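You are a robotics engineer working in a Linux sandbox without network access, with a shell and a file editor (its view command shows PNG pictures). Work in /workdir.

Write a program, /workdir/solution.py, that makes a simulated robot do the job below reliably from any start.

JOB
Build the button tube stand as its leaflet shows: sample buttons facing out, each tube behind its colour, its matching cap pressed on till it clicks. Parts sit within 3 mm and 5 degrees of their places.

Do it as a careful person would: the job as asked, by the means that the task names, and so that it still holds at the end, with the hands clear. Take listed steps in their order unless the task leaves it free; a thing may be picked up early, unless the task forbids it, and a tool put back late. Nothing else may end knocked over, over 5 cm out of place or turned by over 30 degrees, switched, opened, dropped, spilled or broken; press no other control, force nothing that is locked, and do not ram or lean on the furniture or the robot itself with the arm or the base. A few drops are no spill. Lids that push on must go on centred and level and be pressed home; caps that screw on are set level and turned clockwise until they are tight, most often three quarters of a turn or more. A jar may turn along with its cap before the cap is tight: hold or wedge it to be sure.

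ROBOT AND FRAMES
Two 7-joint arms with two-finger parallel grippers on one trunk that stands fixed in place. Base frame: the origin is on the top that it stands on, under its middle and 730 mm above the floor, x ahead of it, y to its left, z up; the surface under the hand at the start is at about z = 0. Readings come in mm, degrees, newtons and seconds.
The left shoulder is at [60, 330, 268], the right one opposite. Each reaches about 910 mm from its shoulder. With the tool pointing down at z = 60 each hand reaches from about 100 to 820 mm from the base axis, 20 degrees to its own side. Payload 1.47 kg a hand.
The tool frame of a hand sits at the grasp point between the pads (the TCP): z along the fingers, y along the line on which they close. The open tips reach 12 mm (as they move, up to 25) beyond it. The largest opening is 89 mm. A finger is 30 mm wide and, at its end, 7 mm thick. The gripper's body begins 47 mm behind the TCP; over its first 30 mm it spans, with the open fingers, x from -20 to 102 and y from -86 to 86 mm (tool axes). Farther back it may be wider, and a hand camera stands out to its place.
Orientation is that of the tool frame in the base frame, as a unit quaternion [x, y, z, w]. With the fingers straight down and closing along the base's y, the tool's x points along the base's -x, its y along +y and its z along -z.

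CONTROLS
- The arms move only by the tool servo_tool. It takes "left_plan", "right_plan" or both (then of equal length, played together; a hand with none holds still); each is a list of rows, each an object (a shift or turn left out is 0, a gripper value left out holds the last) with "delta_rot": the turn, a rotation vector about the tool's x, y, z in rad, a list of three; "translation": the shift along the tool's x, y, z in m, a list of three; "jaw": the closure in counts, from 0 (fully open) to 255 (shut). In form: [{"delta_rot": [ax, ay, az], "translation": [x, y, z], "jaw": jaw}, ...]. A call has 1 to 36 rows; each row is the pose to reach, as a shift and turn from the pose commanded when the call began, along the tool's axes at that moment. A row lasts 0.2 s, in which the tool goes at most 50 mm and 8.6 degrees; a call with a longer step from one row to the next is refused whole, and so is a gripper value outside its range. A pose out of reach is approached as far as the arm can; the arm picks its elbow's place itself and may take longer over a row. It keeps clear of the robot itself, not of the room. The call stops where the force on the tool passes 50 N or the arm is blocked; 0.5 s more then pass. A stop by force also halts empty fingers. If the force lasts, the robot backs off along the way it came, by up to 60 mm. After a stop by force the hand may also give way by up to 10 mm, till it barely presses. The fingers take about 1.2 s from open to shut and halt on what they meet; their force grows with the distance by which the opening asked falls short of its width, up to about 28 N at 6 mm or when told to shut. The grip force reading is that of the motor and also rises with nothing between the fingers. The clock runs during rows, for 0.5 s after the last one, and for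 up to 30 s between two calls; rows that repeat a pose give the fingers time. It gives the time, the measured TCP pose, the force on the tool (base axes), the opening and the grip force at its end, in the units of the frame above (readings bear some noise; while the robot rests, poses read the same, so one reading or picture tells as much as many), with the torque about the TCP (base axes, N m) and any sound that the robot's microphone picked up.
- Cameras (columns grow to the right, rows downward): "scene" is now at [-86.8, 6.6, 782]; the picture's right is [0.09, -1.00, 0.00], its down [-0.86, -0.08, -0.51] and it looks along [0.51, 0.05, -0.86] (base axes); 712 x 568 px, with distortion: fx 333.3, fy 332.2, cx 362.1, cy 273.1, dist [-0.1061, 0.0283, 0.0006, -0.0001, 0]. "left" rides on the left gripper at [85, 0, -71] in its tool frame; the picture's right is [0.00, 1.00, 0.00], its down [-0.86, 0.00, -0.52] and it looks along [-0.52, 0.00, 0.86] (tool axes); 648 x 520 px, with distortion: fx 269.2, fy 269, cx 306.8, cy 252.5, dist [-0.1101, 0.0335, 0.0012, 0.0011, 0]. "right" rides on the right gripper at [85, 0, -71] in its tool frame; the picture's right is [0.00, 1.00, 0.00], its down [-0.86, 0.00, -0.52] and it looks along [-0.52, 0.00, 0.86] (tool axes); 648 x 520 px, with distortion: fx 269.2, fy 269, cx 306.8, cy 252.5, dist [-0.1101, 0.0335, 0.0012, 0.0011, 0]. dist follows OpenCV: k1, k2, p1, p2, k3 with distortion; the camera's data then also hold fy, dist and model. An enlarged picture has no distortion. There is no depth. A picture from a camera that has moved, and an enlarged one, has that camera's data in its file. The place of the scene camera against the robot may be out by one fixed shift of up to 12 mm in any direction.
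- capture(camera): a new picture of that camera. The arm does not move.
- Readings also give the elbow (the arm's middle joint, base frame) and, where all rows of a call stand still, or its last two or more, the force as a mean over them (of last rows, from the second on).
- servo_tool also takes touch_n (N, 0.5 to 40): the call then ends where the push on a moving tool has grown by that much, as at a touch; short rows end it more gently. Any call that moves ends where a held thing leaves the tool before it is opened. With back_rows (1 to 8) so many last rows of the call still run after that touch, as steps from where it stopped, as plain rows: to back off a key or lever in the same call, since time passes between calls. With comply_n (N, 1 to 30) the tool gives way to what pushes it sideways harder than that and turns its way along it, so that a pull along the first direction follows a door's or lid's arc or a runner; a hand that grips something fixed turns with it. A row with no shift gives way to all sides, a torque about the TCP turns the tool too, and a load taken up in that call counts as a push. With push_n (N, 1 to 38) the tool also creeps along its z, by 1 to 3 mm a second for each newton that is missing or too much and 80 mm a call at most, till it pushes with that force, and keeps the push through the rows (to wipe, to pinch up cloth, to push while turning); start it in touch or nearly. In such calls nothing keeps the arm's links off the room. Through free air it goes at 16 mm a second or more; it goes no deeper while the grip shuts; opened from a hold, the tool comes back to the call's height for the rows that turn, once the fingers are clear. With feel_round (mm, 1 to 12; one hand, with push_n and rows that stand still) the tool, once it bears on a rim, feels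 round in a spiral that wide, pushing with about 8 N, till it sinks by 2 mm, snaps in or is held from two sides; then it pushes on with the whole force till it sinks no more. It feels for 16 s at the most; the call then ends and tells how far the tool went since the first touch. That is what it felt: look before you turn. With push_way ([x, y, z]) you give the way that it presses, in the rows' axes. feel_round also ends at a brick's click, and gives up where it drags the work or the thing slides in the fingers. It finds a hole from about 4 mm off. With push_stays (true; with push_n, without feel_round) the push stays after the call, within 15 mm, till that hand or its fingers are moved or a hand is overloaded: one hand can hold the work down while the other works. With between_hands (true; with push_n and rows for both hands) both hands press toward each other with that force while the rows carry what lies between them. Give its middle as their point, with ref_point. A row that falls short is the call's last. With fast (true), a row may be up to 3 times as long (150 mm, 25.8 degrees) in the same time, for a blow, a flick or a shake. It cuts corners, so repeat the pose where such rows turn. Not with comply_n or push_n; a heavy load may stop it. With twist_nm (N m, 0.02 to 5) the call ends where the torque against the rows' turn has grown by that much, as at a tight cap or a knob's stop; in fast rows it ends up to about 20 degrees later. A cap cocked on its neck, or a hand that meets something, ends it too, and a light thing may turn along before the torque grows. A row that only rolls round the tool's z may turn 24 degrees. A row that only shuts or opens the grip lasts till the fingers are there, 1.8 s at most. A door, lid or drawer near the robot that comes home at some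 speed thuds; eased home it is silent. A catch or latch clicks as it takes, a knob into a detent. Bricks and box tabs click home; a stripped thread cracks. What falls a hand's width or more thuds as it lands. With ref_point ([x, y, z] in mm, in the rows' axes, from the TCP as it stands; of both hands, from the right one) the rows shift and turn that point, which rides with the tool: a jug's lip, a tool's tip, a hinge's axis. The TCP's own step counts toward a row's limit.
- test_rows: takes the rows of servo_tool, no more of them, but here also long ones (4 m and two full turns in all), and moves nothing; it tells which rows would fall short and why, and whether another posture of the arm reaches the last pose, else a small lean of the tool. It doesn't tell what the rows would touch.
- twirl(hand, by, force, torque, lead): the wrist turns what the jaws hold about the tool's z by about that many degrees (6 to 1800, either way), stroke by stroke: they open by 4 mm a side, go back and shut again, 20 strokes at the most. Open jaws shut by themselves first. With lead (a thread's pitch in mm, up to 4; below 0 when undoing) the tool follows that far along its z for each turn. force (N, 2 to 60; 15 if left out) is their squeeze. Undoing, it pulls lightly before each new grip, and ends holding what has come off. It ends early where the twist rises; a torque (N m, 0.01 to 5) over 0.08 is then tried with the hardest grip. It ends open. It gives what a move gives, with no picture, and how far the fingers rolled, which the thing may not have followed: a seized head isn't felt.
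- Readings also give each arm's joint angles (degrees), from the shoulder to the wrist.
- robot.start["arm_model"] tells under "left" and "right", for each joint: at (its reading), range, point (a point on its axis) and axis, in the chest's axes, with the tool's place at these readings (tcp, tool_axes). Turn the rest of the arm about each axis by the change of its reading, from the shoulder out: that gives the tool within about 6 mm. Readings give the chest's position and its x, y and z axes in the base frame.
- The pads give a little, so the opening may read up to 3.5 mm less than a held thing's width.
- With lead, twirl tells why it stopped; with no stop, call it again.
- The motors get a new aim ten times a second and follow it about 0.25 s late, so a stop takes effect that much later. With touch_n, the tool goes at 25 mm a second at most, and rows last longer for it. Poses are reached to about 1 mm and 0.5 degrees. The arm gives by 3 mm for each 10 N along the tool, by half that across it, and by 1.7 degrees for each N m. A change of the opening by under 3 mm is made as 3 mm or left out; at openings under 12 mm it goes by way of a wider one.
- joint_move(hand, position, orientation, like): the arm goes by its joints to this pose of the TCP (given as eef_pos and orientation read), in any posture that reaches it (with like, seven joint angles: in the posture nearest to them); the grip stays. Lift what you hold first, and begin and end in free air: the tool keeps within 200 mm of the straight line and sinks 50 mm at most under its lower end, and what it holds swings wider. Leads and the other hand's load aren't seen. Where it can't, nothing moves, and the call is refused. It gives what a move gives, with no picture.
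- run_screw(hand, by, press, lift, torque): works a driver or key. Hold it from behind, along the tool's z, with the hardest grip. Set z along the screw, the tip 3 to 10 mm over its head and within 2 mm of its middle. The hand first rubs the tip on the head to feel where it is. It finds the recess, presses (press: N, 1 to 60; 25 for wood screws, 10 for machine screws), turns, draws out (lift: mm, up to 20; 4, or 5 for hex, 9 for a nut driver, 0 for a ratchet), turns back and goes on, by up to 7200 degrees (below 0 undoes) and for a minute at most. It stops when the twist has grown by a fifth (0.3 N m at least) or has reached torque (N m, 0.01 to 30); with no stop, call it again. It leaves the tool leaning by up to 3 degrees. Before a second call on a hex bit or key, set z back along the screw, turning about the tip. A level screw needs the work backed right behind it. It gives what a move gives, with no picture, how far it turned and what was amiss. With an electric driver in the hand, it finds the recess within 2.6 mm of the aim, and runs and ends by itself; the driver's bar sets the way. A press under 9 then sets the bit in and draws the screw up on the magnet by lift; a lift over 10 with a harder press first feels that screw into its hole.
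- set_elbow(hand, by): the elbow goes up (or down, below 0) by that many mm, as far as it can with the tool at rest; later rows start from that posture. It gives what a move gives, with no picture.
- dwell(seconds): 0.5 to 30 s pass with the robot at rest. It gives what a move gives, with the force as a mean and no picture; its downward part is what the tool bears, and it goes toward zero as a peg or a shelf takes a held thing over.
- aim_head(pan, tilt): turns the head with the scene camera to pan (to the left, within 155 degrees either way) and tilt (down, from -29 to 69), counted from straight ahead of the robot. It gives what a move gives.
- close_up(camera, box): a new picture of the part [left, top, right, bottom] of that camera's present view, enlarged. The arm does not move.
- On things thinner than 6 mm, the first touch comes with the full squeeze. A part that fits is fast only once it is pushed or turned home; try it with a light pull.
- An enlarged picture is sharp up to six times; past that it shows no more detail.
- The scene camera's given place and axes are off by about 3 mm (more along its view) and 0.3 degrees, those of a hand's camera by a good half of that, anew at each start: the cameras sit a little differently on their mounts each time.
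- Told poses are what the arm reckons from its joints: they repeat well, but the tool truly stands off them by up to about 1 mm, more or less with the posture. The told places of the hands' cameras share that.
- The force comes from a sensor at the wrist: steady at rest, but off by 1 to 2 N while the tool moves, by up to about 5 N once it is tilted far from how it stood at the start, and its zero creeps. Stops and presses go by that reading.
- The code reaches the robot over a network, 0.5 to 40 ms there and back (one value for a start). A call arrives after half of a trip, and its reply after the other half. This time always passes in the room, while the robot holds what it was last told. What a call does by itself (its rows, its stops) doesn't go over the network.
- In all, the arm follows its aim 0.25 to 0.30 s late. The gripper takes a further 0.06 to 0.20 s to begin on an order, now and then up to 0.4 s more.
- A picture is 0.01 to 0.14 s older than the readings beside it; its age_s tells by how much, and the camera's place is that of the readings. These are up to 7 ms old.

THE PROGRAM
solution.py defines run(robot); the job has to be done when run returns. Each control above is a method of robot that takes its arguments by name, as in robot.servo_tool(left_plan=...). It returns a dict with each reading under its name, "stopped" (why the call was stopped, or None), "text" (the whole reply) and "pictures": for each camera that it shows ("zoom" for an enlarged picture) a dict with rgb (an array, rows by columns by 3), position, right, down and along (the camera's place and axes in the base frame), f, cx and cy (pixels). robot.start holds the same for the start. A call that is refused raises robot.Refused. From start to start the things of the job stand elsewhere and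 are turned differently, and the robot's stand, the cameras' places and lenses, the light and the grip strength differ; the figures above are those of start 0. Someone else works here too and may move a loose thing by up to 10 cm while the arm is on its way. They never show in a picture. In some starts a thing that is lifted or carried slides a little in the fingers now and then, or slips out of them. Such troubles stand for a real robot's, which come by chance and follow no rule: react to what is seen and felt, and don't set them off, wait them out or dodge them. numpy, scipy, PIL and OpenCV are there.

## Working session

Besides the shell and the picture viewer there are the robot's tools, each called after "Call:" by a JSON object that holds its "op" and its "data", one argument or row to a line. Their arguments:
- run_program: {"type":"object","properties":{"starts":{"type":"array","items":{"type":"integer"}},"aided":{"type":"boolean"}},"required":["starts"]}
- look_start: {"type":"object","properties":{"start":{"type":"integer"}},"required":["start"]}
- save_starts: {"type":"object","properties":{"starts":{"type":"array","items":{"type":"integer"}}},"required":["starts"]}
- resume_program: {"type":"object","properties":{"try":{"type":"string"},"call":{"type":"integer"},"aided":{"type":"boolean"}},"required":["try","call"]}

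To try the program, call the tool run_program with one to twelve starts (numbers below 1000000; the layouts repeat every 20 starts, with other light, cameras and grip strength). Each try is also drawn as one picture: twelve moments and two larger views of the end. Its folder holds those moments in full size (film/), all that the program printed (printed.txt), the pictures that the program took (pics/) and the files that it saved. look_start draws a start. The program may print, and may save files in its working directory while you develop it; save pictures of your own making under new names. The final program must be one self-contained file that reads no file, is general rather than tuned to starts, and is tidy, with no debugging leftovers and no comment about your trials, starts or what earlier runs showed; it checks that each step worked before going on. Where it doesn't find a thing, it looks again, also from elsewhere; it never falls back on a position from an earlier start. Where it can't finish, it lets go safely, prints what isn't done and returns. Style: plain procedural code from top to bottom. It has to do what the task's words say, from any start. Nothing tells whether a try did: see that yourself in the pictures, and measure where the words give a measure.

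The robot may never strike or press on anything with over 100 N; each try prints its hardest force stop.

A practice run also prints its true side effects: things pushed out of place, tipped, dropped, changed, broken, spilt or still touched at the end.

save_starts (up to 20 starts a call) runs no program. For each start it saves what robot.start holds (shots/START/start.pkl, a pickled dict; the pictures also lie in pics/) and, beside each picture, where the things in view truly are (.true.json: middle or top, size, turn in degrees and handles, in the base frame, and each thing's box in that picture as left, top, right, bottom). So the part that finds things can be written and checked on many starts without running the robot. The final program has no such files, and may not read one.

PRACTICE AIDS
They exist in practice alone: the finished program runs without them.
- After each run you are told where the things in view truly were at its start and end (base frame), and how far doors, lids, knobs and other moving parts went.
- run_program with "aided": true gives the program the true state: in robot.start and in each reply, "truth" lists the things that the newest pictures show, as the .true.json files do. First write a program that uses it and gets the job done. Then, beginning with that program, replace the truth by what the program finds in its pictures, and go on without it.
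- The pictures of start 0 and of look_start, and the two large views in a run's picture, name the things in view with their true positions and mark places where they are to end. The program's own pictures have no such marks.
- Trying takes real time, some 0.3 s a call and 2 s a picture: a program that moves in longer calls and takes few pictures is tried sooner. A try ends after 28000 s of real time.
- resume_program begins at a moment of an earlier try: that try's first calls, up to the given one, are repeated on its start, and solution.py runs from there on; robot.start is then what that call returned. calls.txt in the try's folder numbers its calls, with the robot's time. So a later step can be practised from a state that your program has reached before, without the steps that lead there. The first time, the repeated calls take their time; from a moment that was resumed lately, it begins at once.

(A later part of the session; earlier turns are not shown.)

View /workdir/v.png

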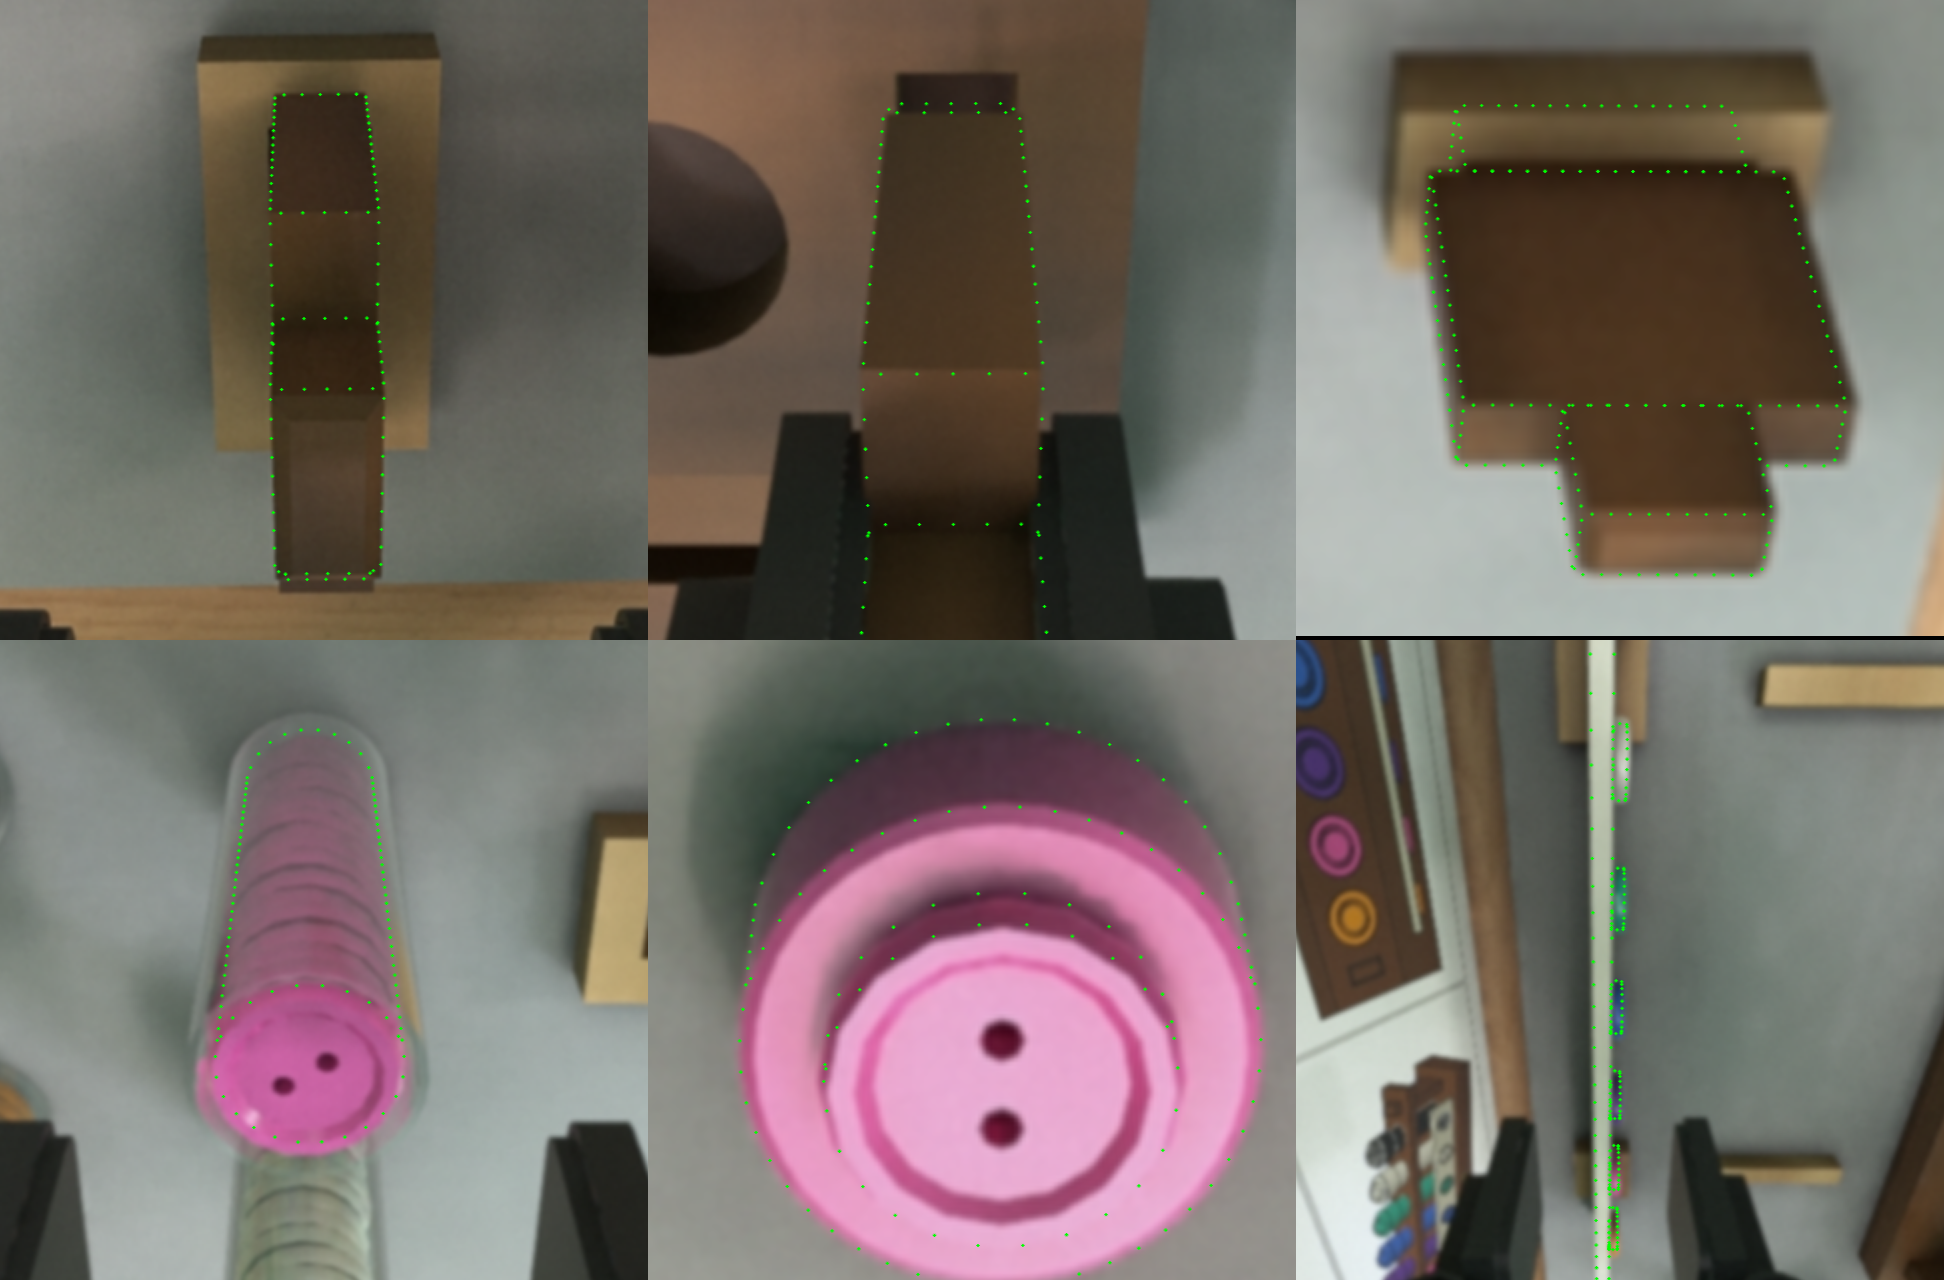

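```bash
cd /workdir; ls . src dev; cat src/p0_head.py src/p1_geom.py
```

```text
.:
all_scene.png
dev
pics
runs
shots
solution.py
src
start0
v.png
v1.png
v2.png

dev:
a1.py
ba1.py
cal0.pkl
colstat.py
e1.py
e2.py
e3.py
e4.py
e5.py
e6.py
h.py
kin.py
mont.py
t1.py
t2.py
t3.py
vis.py
xlib.py

src:
p0_head.py
p1_geom.py
p2_view.py
"""Builds the button tube stand as its leaflet shows.

Every part is found by matching a solid model of it to the camera pictures, taken
with a grip that is clear of its neighbours, measured again in the hand beside its
place, set in by touch and checked. Lengths are in mm, angles in degrees; a pose is
a 4 x 4 matrix in the base frame.
"""
from functools import lru_cache
from types import SimpleNamespace

import cv2
import numpy as np
from scipy.ndimage import gaussian_filter1d
from scipy.optimize import linear_sum_assignment
from scipy.spatial.transform import Rotation

# The kit. A part's x points to the back of the stand, its y to the left, its z up.
COLOURS = ("blue", "purple", "pink", "orange", "black", "white", "teal")  # leaflet order
HUES = {"blue": 218, "purple": 266, "pink": 326, "orange": 36, "teal": 165}
MAT = 9.0  # height of the mat
ROW = np.arange(-120.0, 121.0, 40.0)  # y of the wells, the holes and the sample buttons
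SIZES = {"base": (100, 344, 24), "end": (50, 12, 71), "plate": (52, 344, 10),
         "strip": (6, 280, 44), "tube": (28, 28, 90), "cap": (33, 33, 20)}

# The robot.
SIDE = {"left": 1, "right": -1}
OTHER = {"left": "right", "right": "left"}
CAMERA_PLACE = np.array([85.0, 0.0, -71.0])  # in the tool frame
CAMERA_AXES = np.array([[0, 1, 0], [-0.8559, 0, -0.5171], [-0.5171, 0, 0.8559]])
TRAVEL = 150.0  # an empty hand this high passes over the whole kit


# ---------------------------------------------------------------- geometry

def spin(axis, degrees):
    return Rotation.from_euler(axis, degrees, degrees=True).as_matrix()


def pose_at(position=(0, 0, 0), rotation=np.eye(3)):
    pose = np.eye(4)
    pose[:3, :3], pose[:3, 3] = rotation, position
    return pose


def shifted(pose, shift):
    return pose_at(pose[:3, 3] + shift, pose[:3, :3])


def carry_points(pose, points):
    return np.asarray(points, float) @ pose[:3, :3].T + pose[:3, 3]


def unit(vectors):
    return vectors / (np.linalg.norm(vectors, axis=-1, keepdims=True) + 1e-9)


def lean(pose, up=1):
    """The angle by which a pose's z is off the vertical (up=-1: off straight down)."""
    return np.degrees(np.arccos(np.clip(up * pose[2, 2], -1, 1)))


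def oblong(x, y, at=(0, 0)):
    return np.array([[1, 1], [-1, 1], [-1, -1], [1, -1]]) * [x / 2, y / 2] + at


def circle(diameter, corners, at=(0, 0)):
    angles = np.arange(corners) * 2 * np.pi / corners
    return np.c_[np.cos(angles), np.sin(angles)] * diameter / 2 + at


def spread_over(length, step):
    count = max(1, round(length / step))
    return (np.arange(count) + 0.5) * length / count


def prism(outline, low, high, step, frame=np.eye(4), hole=False):
    """A convex solid as its faces (normal, offset) and points on its edges.

    An edge point holds its place, its direction, the normals of its two faces and
    the way out of the solid. A hole has only its upper rim, with one face.
    """
    corners = np.c_[outline, np.zeros(len(outline))]
    runs = np.roll(corners, -1, 0) - corners
    up = np.array([0.0, 0.0, 1.0])
    sides = np.cross(unit(runs), up)
    edges = []
    for corner, run, side, before in zip(corners, runs, sides, np.roll(sides, 1, 0)):
        way = unit(run)
        for along in spread_over(np.linalg.norm(run), step):
            point = corner + along * way
            if hole:
                edges.append([point + high * up, way, up, 0 * up, -side])
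            else:
                edges.append([point + high * up, way, up, side, side + up])
                edges.append([point + low * up, way, -up, side, side - up])
        if not hole:
            edges += [[corner + (low + z) * up, up, before, side, before + side]
                      for z in spread_over(high - low, step)]
    edges = np.array(edges) @ frame[:3, :3].T
    edges[:, 0] += frame[:3, 3]
    normals = np.vstack([sides, up, -up]) @ frame[:3, :3].T
    offsets = np.r_[(sides * corners).sum(1), high, -low] + normals @ frame[:3, 3]
    return edges, None if hole else (normals, offsets)


def joined(pieces):
    return SimpleNamespace(edges=np.vstack([edges for edges, _ in pieces]),
                           solids=[solid for _, solid in pieces if solid])


@lru_cache(None)
def model(kind, fine=True):
    """The solid model of a part about its middle; the coarse one serves for searching."""
    x, y, z = SIZES[kind]
    step = (8 if y > 100 else 2.5) * (1 if fine else 3)
    corners = 24 if fine else 8 if y > 100 else 12

    def solid(outline, low, high, frame=np.eye(4)):
        return prism(outline, low, high, step, frame)

    def rim(outline, height, frame=np.eye(4)):
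        return prism(outline, 0, height, step, frame, hole=True)

    if kind == "base":
        holes = [circle(29.6, corners, (12, at)) for at in ROW] + [oblong(6.7, 280.9, (-34, 0))]
        holes += [oblong(40.6, 12.6, (12, at)) for at in (-153, 153)]
        return joined([solid(oblong(x, y), -12, 12)] + [rim(hole, 12) for hole in holes])
    if kind == "plate":
        holes = [circle(29.6, corners, (0, at)) for at in ROW]
        holes += [oblong(24.6, 12.6, (0, at)) for at in (-153, 153)]
        faces = (np.eye(4), pose_at(rotation=spin("y", 180)))
        return joined([solid(oblong(x, y), -5, 5)] + [rim(hole, 5, face) for hole in holes for face in faces])
    if kind == "end":
        return joined([solid(oblong(x, y), -23, 17), solid(oblong(40, y), -35.5, -23),
                       solid(oblong(24, y), 17, 33.5)])
    if kind == "strip":
        front = pose_at((0, 0, 5), spin("y", -90))
        buttons = [circle(20, corners, (0, at)) for at in ROW]
        return joined([solid(oblong(x, y), -22, 22)]
                      + [solid(button, 3, 7, front) if fine else rim(button, 5, front) for button in buttons])
    if kind == "tube":
        return joined([solid(circle(22, corners), -42, 43)])
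    return joined([solid(circle(33, corners), -10, 6)] + [solid(circle(22, corners), 6, 11)] * fine)


def hand_blocks(opening):
    """Blocks (x, y and z ranges in the tool frame) that hold the hand's side at +y."""
    pad, tip = opening / 2, np.interp(opening, [0, 26, 47, 68, 89], [24, 24, 22.8, 18.8, 11.7])
    return [((-15, 15), (pad, pad + 7), (tip - 18, tip)),
            ((-15, 15), (pad, pad + 12.5), (tip - 41, tip - 18)),
            ((-18, 18), (pad, pad + 17), (tip - 53, tip - 39)),
            ((-18, 18), (pad / 2, pad + 36), (-47, tip - 53)),
            ((-22, 22), (0, 86), (-77, -46)),
            ((0, 104), (0, 25), (-77, -46)),
            ((-45, 45), (0, 86), (-260, -77))]


def block_model(blocks, step):
    return joined([prism(oblong(np.ptp(x), np.ptp(y), (np.mean(x), side * np.mean(y))), *z, step)
                   for x, y, z in blocks for side in (1, -1)])


def moved_solids(shape, pose, grow=0.0):
    return [(normals @ pose[:3, :3].T, offsets + grow + normals @ pose[:3, :3].T @ pose[:3, 3])
            for normals, offsets in shape.solids]


def hidden(eye, points, solids):
    """Which points lie in or behind one of the solids, as seen from the eye."""
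    result = np.zeros(len(points), bool)
    for normals, offsets in solids:
        speed = (points - eye) @ normals.T
        when = (offsets - normals @ eye) / np.where(speed == 0, 1e-9, speed)
        enter = np.where(speed < 0, when, 0).max(1)
        result |= enter < np.where(speed < 0, 1, np.minimum(when, 1)).min(1)
    return result
```

```bash
cd /workdir; cat src/p2_view.py; cat dev/h.py
```

```text
# ---------------------------------------------------------------- pictures

def view_of(picture, tool=None, mount=CAMERA_PLACE, opening=0):
    """A picture with its camera; a hand's camera is placed from the tool's position."""
    u, _, v = np.linalg.svd(np.array([picture[key] for key in ("right", "down", "along")], float))
    view = SimpleNamespace(
        axes=u @ v, eye=np.array(picture["position"], float), tool=None, hand=[], looks={},
        focal=np.array([picture["f"], picture.get("fy", picture["f"])]),
        centre=np.array([picture["cx"], picture["cy"]]), lens=np.array(picture.get("dist", [0.0] * 5), float),
        rgb=cv2.GaussianBlur(np.asarray(picture["rgb"], np.float32), (0, 0), 0.8))
    rows, columns = view.rgb.shape[:2]
    grid = np.dstack(np.meshgrid(np.arange(1.5, columns, 4), np.arange(1.5, rows, 4)))
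    view.rays = rays(view, grid.reshape(-1, 2))
    view.grid = grid.shape[:2]
    if tool is not None:
        view.tool = pose_at(tool[:3, 3], view.axes.T @ CAMERA_AXES)
        view.eye = carry_points(view.tool, mount)
        blocks = hand_blocks(opening)[:4] + [((-22, 38), (0, 86), (-77, -46))]
        view.hand = moved_solids(block_model(blocks, 50), view.tool, 1.0)
    view.open = ~covered(view, view.hand)
    smooth = view.rgb[view.open]
    grey = smooth[np.ptp(smooth, axis=1) < 0.25 * smooth.max(1)]
    view.grey = np.median(grey if len(grey) > 500 else smooth, axis=0)
    return view


def project(view, points):
    seen = (points - view.eye) @ view.axes.T
    flat = seen[..., :2] / np.maximum(seen[..., 2:], 1)
    if view.lens.any():
        k1, k2, p1, p2, k3 = view.lens
        square = np.minimum((flat * flat).sum(-1, keepdims=True), 9)
        sideways = 2 * (flat @ [p2, p1])[..., None]
        flat = flat * (1 + square * (k1 + square * (k2 + square * k3)) + sideways) + square * [p2, p1]
    return flat * view.focal + view.centre


def rays(view, pixels):
    lens = np.array([[view.focal[0], 0, view.centre[0]], [0, view.focal[1], view.centre[1]], [0, 0, 1]])
    flat = cv2.undistortPointsIter(pixels[:, None].astype(float), lens, view.lens, None, None, (1, 12, 0))[:, 0]
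    return unit(np.c_[flat, np.ones(len(flat))] @ view.axes)


def covered(view, solids):
    """The pixels that show one of the solids."""
    mask = hidden(view.eye, view.eye + 2000 * view.rays, solids).reshape(view.grid)
    return cv2.resize(mask.astype(np.float32), view.rgb.shape[1::-1]) > 0.3


def pixels_of(view, points):
    """Row and column of each point, and whether the picture shows that place."""
    column, row = np.moveaxis(np.rint(project(view, points)), -1, 0)
    rows, columns = view.open.shape
    at = np.clip(row, 0, rows - 1).astype(int), np.clip(column, 0, columns - 1).astype(int)
    return at, (row == at[0]) & (column == at[1]) & view.open[at]


def ramp(value, zero, one):
    return np.clip((value - zero) / (one - zero), 0, 1)


def likeness(view, colour):
    """How much each pixel looks like that colour (0 to 1), judged against the grey mat."""
    if colour not in view.looks:
        hue, strength, light = cv2.split(cv2.cvtColor((view.rgb / view.grey).astype(np.float32), cv2.COLOR_RGB2HSV))
        off = np.abs((hue - HUES.get(colour, 20) + 180) % 360 - 180)
        if colour == "white":
            like = ramp(light, 0.85, 1.4) * ramp(strength, 0.3, 0.18)
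        elif colour == "black":
            like = ramp(light, 0.9, 0.55) * ramp(strength * light, 0.2, 0.12)
        elif colour == "brown":
            like = ramp(off, 22, 12) * ramp(strength, 0.15, 0.28) * ramp(light, 1.9, 1.3)
        elif colour == "orange":
            like = ramp(off, 20, 10) * ramp(strength, 0.35, 0.58) * ramp(light, 0.45, 0.8)
        else:
            like = ramp(off, 30, 18) * ramp(strength, 0.1, 0.28) * ramp(light, 0.15, 0.3)
        view.looks[colour] = like
    return view.looks[colour]


# ---------------------------------------------------------------- matching models to pictures

def outline_score(shape, poses, view, like, reach):
    """For each pose: is the part's colour just inside its outline, and another just outside?"""
    point, way, first, second, out = np.moveaxis(shape.edges, 1, 0)
    eyes = np.einsum("nji,nj->ni", poses[:, :3, :3], view.eye - poses[:, :3, 3])
    pose, edge = np.nonzero((eyes @ first.T > (first * point).sum(1)) != (eyes @ second.T > (second * point).sum(1)))
    across = unit(np.cross(way[edge], point[edge] - eyes[pose]))
    across *= reach * np.sign(np.einsum("ni,ni->n", across, out[edge]))[:, None]
    turns = poses[pose, :3, :3]
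    places = np.einsum("nij,nj->ni", turns, point[edge]) + poses[pose, :3, 3]
    across = np.einsum("nij,nj->ni", turns, across)
    (inner, inner_seen), (outer, outer_seen) = pixels_of(view, places - across), pixels_of(view, places + across)
    inside, outside = view.rgb[inner], view.rgb[outer]
    contrast = ramp(np.abs(inside - outside).sum(1) / (inside + outside + 10).sum(1), 0.02, 0.14)
    seen = inner_seen & outer_seen
    merit = like[inner] * (0.2 + 0.8 * contrast) * (1 - 0.3 * like[outer])
    return np.bincount(pose, merit * seen, len(poses)), np.bincount(pose, 0.4 + 0.6 * seen, len(poses))


def jostled(poses, slack, axes, dice):
    """The poses, each shifted and turned at random by about slack (x, y, z, turns about them)."""
    noise = dice.normal(size=(len(poses), 6)) * slack
    result = poses.copy()
    result[:, :3, 3] += noise[:, :3] @ axes.T
    result[:, :3, :3] = Rotation.from_rotvec(noise[:, 3:] @ axes.T, degrees=True).as_matrix() @ poses[:, :3, :3]
    return result


def best_match(kind, guesses, views, likes, slack, axes=np.eye(3)):
    """Breeds the guessed poses toward the one that fits the pictures best: (pose, score)."""
    dice = np.random.default_rng(0)
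    poses = guesses
    for reach, scale in ((4, 1), (4, 0.8), (3, 0.6), (3, 0.45), (2.5, 0.3), (2, 0.2), (1.5, 0.12), (1.5, 0)):
        sums = [outline_score(model(kind, False), poses, view, like, reach) for view, like in zip(views, likes)]
        total, count = np.sum(sums, axis=0)
        scores = total / count
        poses = poses[np.argsort(-scores)[:max(8, int(50 * scale))]]
        young = jostled(np.repeat(poses, 400 // len(poses), 0), np.multiply(slack, scale), axes, dice)
        poses = np.concatenate([poses, young])
    return poses[0], scores.max()


def edge_offsets(shape, pose, view, others, reach):
    """Visible edge points, the way across each, how far off the picture's edge lies, and its weight."""
    point, way, first, second, _ = np.moveaxis(shape.edges @ pose[:3, :3].T, 1, 0)
    point = point + pose[:3, 3]
    sight = unit(view.eye - point)
    faces = [(normal * sight).sum(1) > 0 for normal in (first, second)]
    keep = np.where((first * second).sum(1) > 0.8, faces[0] != faces[1], faces[0] | faces[1])
    keep &= ~hidden(view.eye, point, moved_solids(shape, pose, -0.2) + others)
    point, across = point[keep], unit(np.cross(way, sight))[keep]
    pixel = np.linalg.norm(point - view.eye, axis=1) / view.focal[0]
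    steps = np.linspace(-1, 1, 31)
    span = np.maximum(reach, 3 * pixel)
    track = project(view, point[:, None] + (span[:, None] * steps)[..., None] * across[:, None]).astype(np.float32)
    keep = ((track > 1) & (track < np.subtract(view.rgb.shape[1::-1], 2))).all((1, 2))
    if not keep.any():
        return point[keep], across[keep], span[keep], span[keep]
    point, across, pixel, span, track = point[keep], across[keep], pixel[keep], span[keep], track[keep]
    colours = cv2.remap(view.rgb, track, None, cv2.INTER_CUBIC)
    slope = np.linalg.norm(gaussian_filter1d(colours, 1.2, axis=1, order=1, mode="nearest"), axis=2)
    slope *= (15 * pixel / span / (colours.mean((1, 2)) + 15))[:, None]
    peaks = (slope[:, 1:-1] > slope[:, :-2]) & (slope[:, 1:-1] >= slope[:, 2:])
    merit = peaks * np.sqrt(slope[:, 1:-1]) * np.exp(-1.5 * steps[1:-1] ** 2)
    best, index = merit.argmax(1) + 1, np.arange(len(point))
    before, top, after = (slope[index, best + k] for k in (-1, 0, 1))
    offset = span * (steps[best] + np.clip((before - after) / np.minimum(before - 2 * top + after, -1e-9), -1, 1) / 30)
    weight = peaks.any(1) * ramp(top, 0.015, 0.08) / (0.3 + pixel) ** 2
    return point, across, offset, weight


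def fit(shape, pose, views, others, slack, axes=np.eye(3), prior=None, reaches=(2.5, 1.8, 1.2, 0.8, 0.8)):
    """Moves a model onto the edges in the pictures, held to the prior by slack."""
    prior = pose if prior is None else prior
    both = np.kron(np.eye(2), axes)
    pull = both @ np.diag((np.maximum(slack, 1e-3) * np.repeat([1, np.pi / 180], 3)) ** -2.0) @ both.T
    for reach in reaches:
        found = [edge_offsets(shape, pose, view, others + view.hand, reach) for view in views]
        point, across, offset, weight = (np.concatenate(column) for column in zip(*found))
        slopes = np.c_[across, np.cross(point - pose[:3, 3], across)]
        back = np.r_[prior[:3, 3] - pose[:3, 3], Rotation.from_matrix(prior[:3, :3] @ pose[:3, :3].T).as_rotvec()]
        change = np.zeros(6)
        for tolerance in (reach, reach / 2, reach / 4, reach / 4):
            trust = slopes.T * weight / (1 + ((offset - slopes @ change) / tolerance) ** 2) / 4
            change = np.linalg.solve(trust @ slopes + pull, trust @ offset + pull @ back)
        pose = pose_at(pose[:3, 3] + change[:3], Rotation.from_rotvec(change[3:]).as_matrix() @ pose[:3, :3])
    return pose

import pickle,glob,sys,time,json,os,re
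src=''.join(open(f).read() for f in sorted(glob.glob('/workdir/src/p*.py')))
exec(compile(src,'/tmp/all.py','exec')); open('/tmp/all.py','w').write(src)
from PIL import Image
np.set_printoptions(precision=2,suppress=True,linewidth=200)
def load(f): return pickle.load(open(f,'rb'))
def start(s): return load(f'/workdir/shots/{s}/start.pkl')
def tool_in(st,h): return pose_at(st[h+'_eef_pos'],Rotation.from_quat(st[h+'_orientation']).as_matrix())
def draw(view,items,scale=1,box=None):
    im=np.clip(view.rgb,0,255).astype(np.uint8); im=cv2.resize(im,None,fx=scale,fy=scale,interpolation=cv2.INTER_CUBIC)
    for shape,pose,*o in items:
        P,a,off,w=edge_offsets(shape,pose,view,(o[0] if o else []),1.0)
        for u in (project(view,P)+.5)*scale-.5: cv2.circle(im,tuple(int(v) for v in np.rint(u*8)),8,(0,255,0),-1,cv2.LINE_AA,3)
    if box is not None: im=im[box[1]*scale:box[3]*scale,box[0]*scale:box[2]*scale]
    return im
def mont(ims,cols,out='/workdir/v.png'):
    W=max(i.shape[1] for i in ims);H=max(i.shape[0] for i in ims); M=np.zeros((H*((len(ims)+cols-1)//cols),W*cols,3),np.uint8)
    for k,i in enumerate(ims): M[(k//cols)*H:(k//cols)*H+i.shape[0],(k%cols)*W:(k%cols)*W+i.shape[1]]=i
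    Image.fromarray(M).save(out)
def eul(p): return Rotation.from_matrix(p[:3,:3]).as_euler('xyz',degrees=True)
def finger_mount(v,opening):
    v.hand=[]
    sh=block_model(hand_blocks(opening)[:1],1.5)
    P,w,a,b,o=np.moveaxis(sh.edges,1,0); e=CAMERA_PLACE-P
    keep=(((a*e).sum(1)>0)!=((b*e).sum(1)>0))&(P[:,2]>-4); sh.edges=sh.edges[keep]
    p=fit(sh,v.tool,[v],[],[3,3,3,0,0,0],v.tool[:3,:3],reaches=(5,4,3,2,1.2,.8))
    return CAMERA_PLACE-(p[:3,3]-v.tool[:3,3])@v.tool[:3,:3]
_m={}
BIAS=np.array([.7,0,-1.3])
def mounts(s):
    if s not in _m:
        st=start(s); _m[s]={h:finger_mount(view_of(st['pictures'][h],tool_in(st,h),opening=st[h+'_gripper_width']),st[h+'_gripper_width'])+BIAS for h in SIDE}
    return _m[s]
def snum(f): return int(re.search(r'start(\d+)',f)[1])
def pview(f,cal=True):
    p=load(f)
    if p['cam']=='scene': v=view_of(p)
    else: v=view_of(p,pose_at(p['tcp'],p['R']),mounts(snum(f))[p['cam']] if cal else CAMERA_PLACE,p['width'])
    v.truth=p.get('truth'); v.cam=p['cam']; v.width=p.get('width'); return v
def tpose(t): return pose_at(t['centre'],spin('z',t['yaw']+90))
def files(k,runs='01[12]'): return sorted(glob.glob(f'/workdir/runs/{runs}_start*/*{k}*.pkl'))
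```

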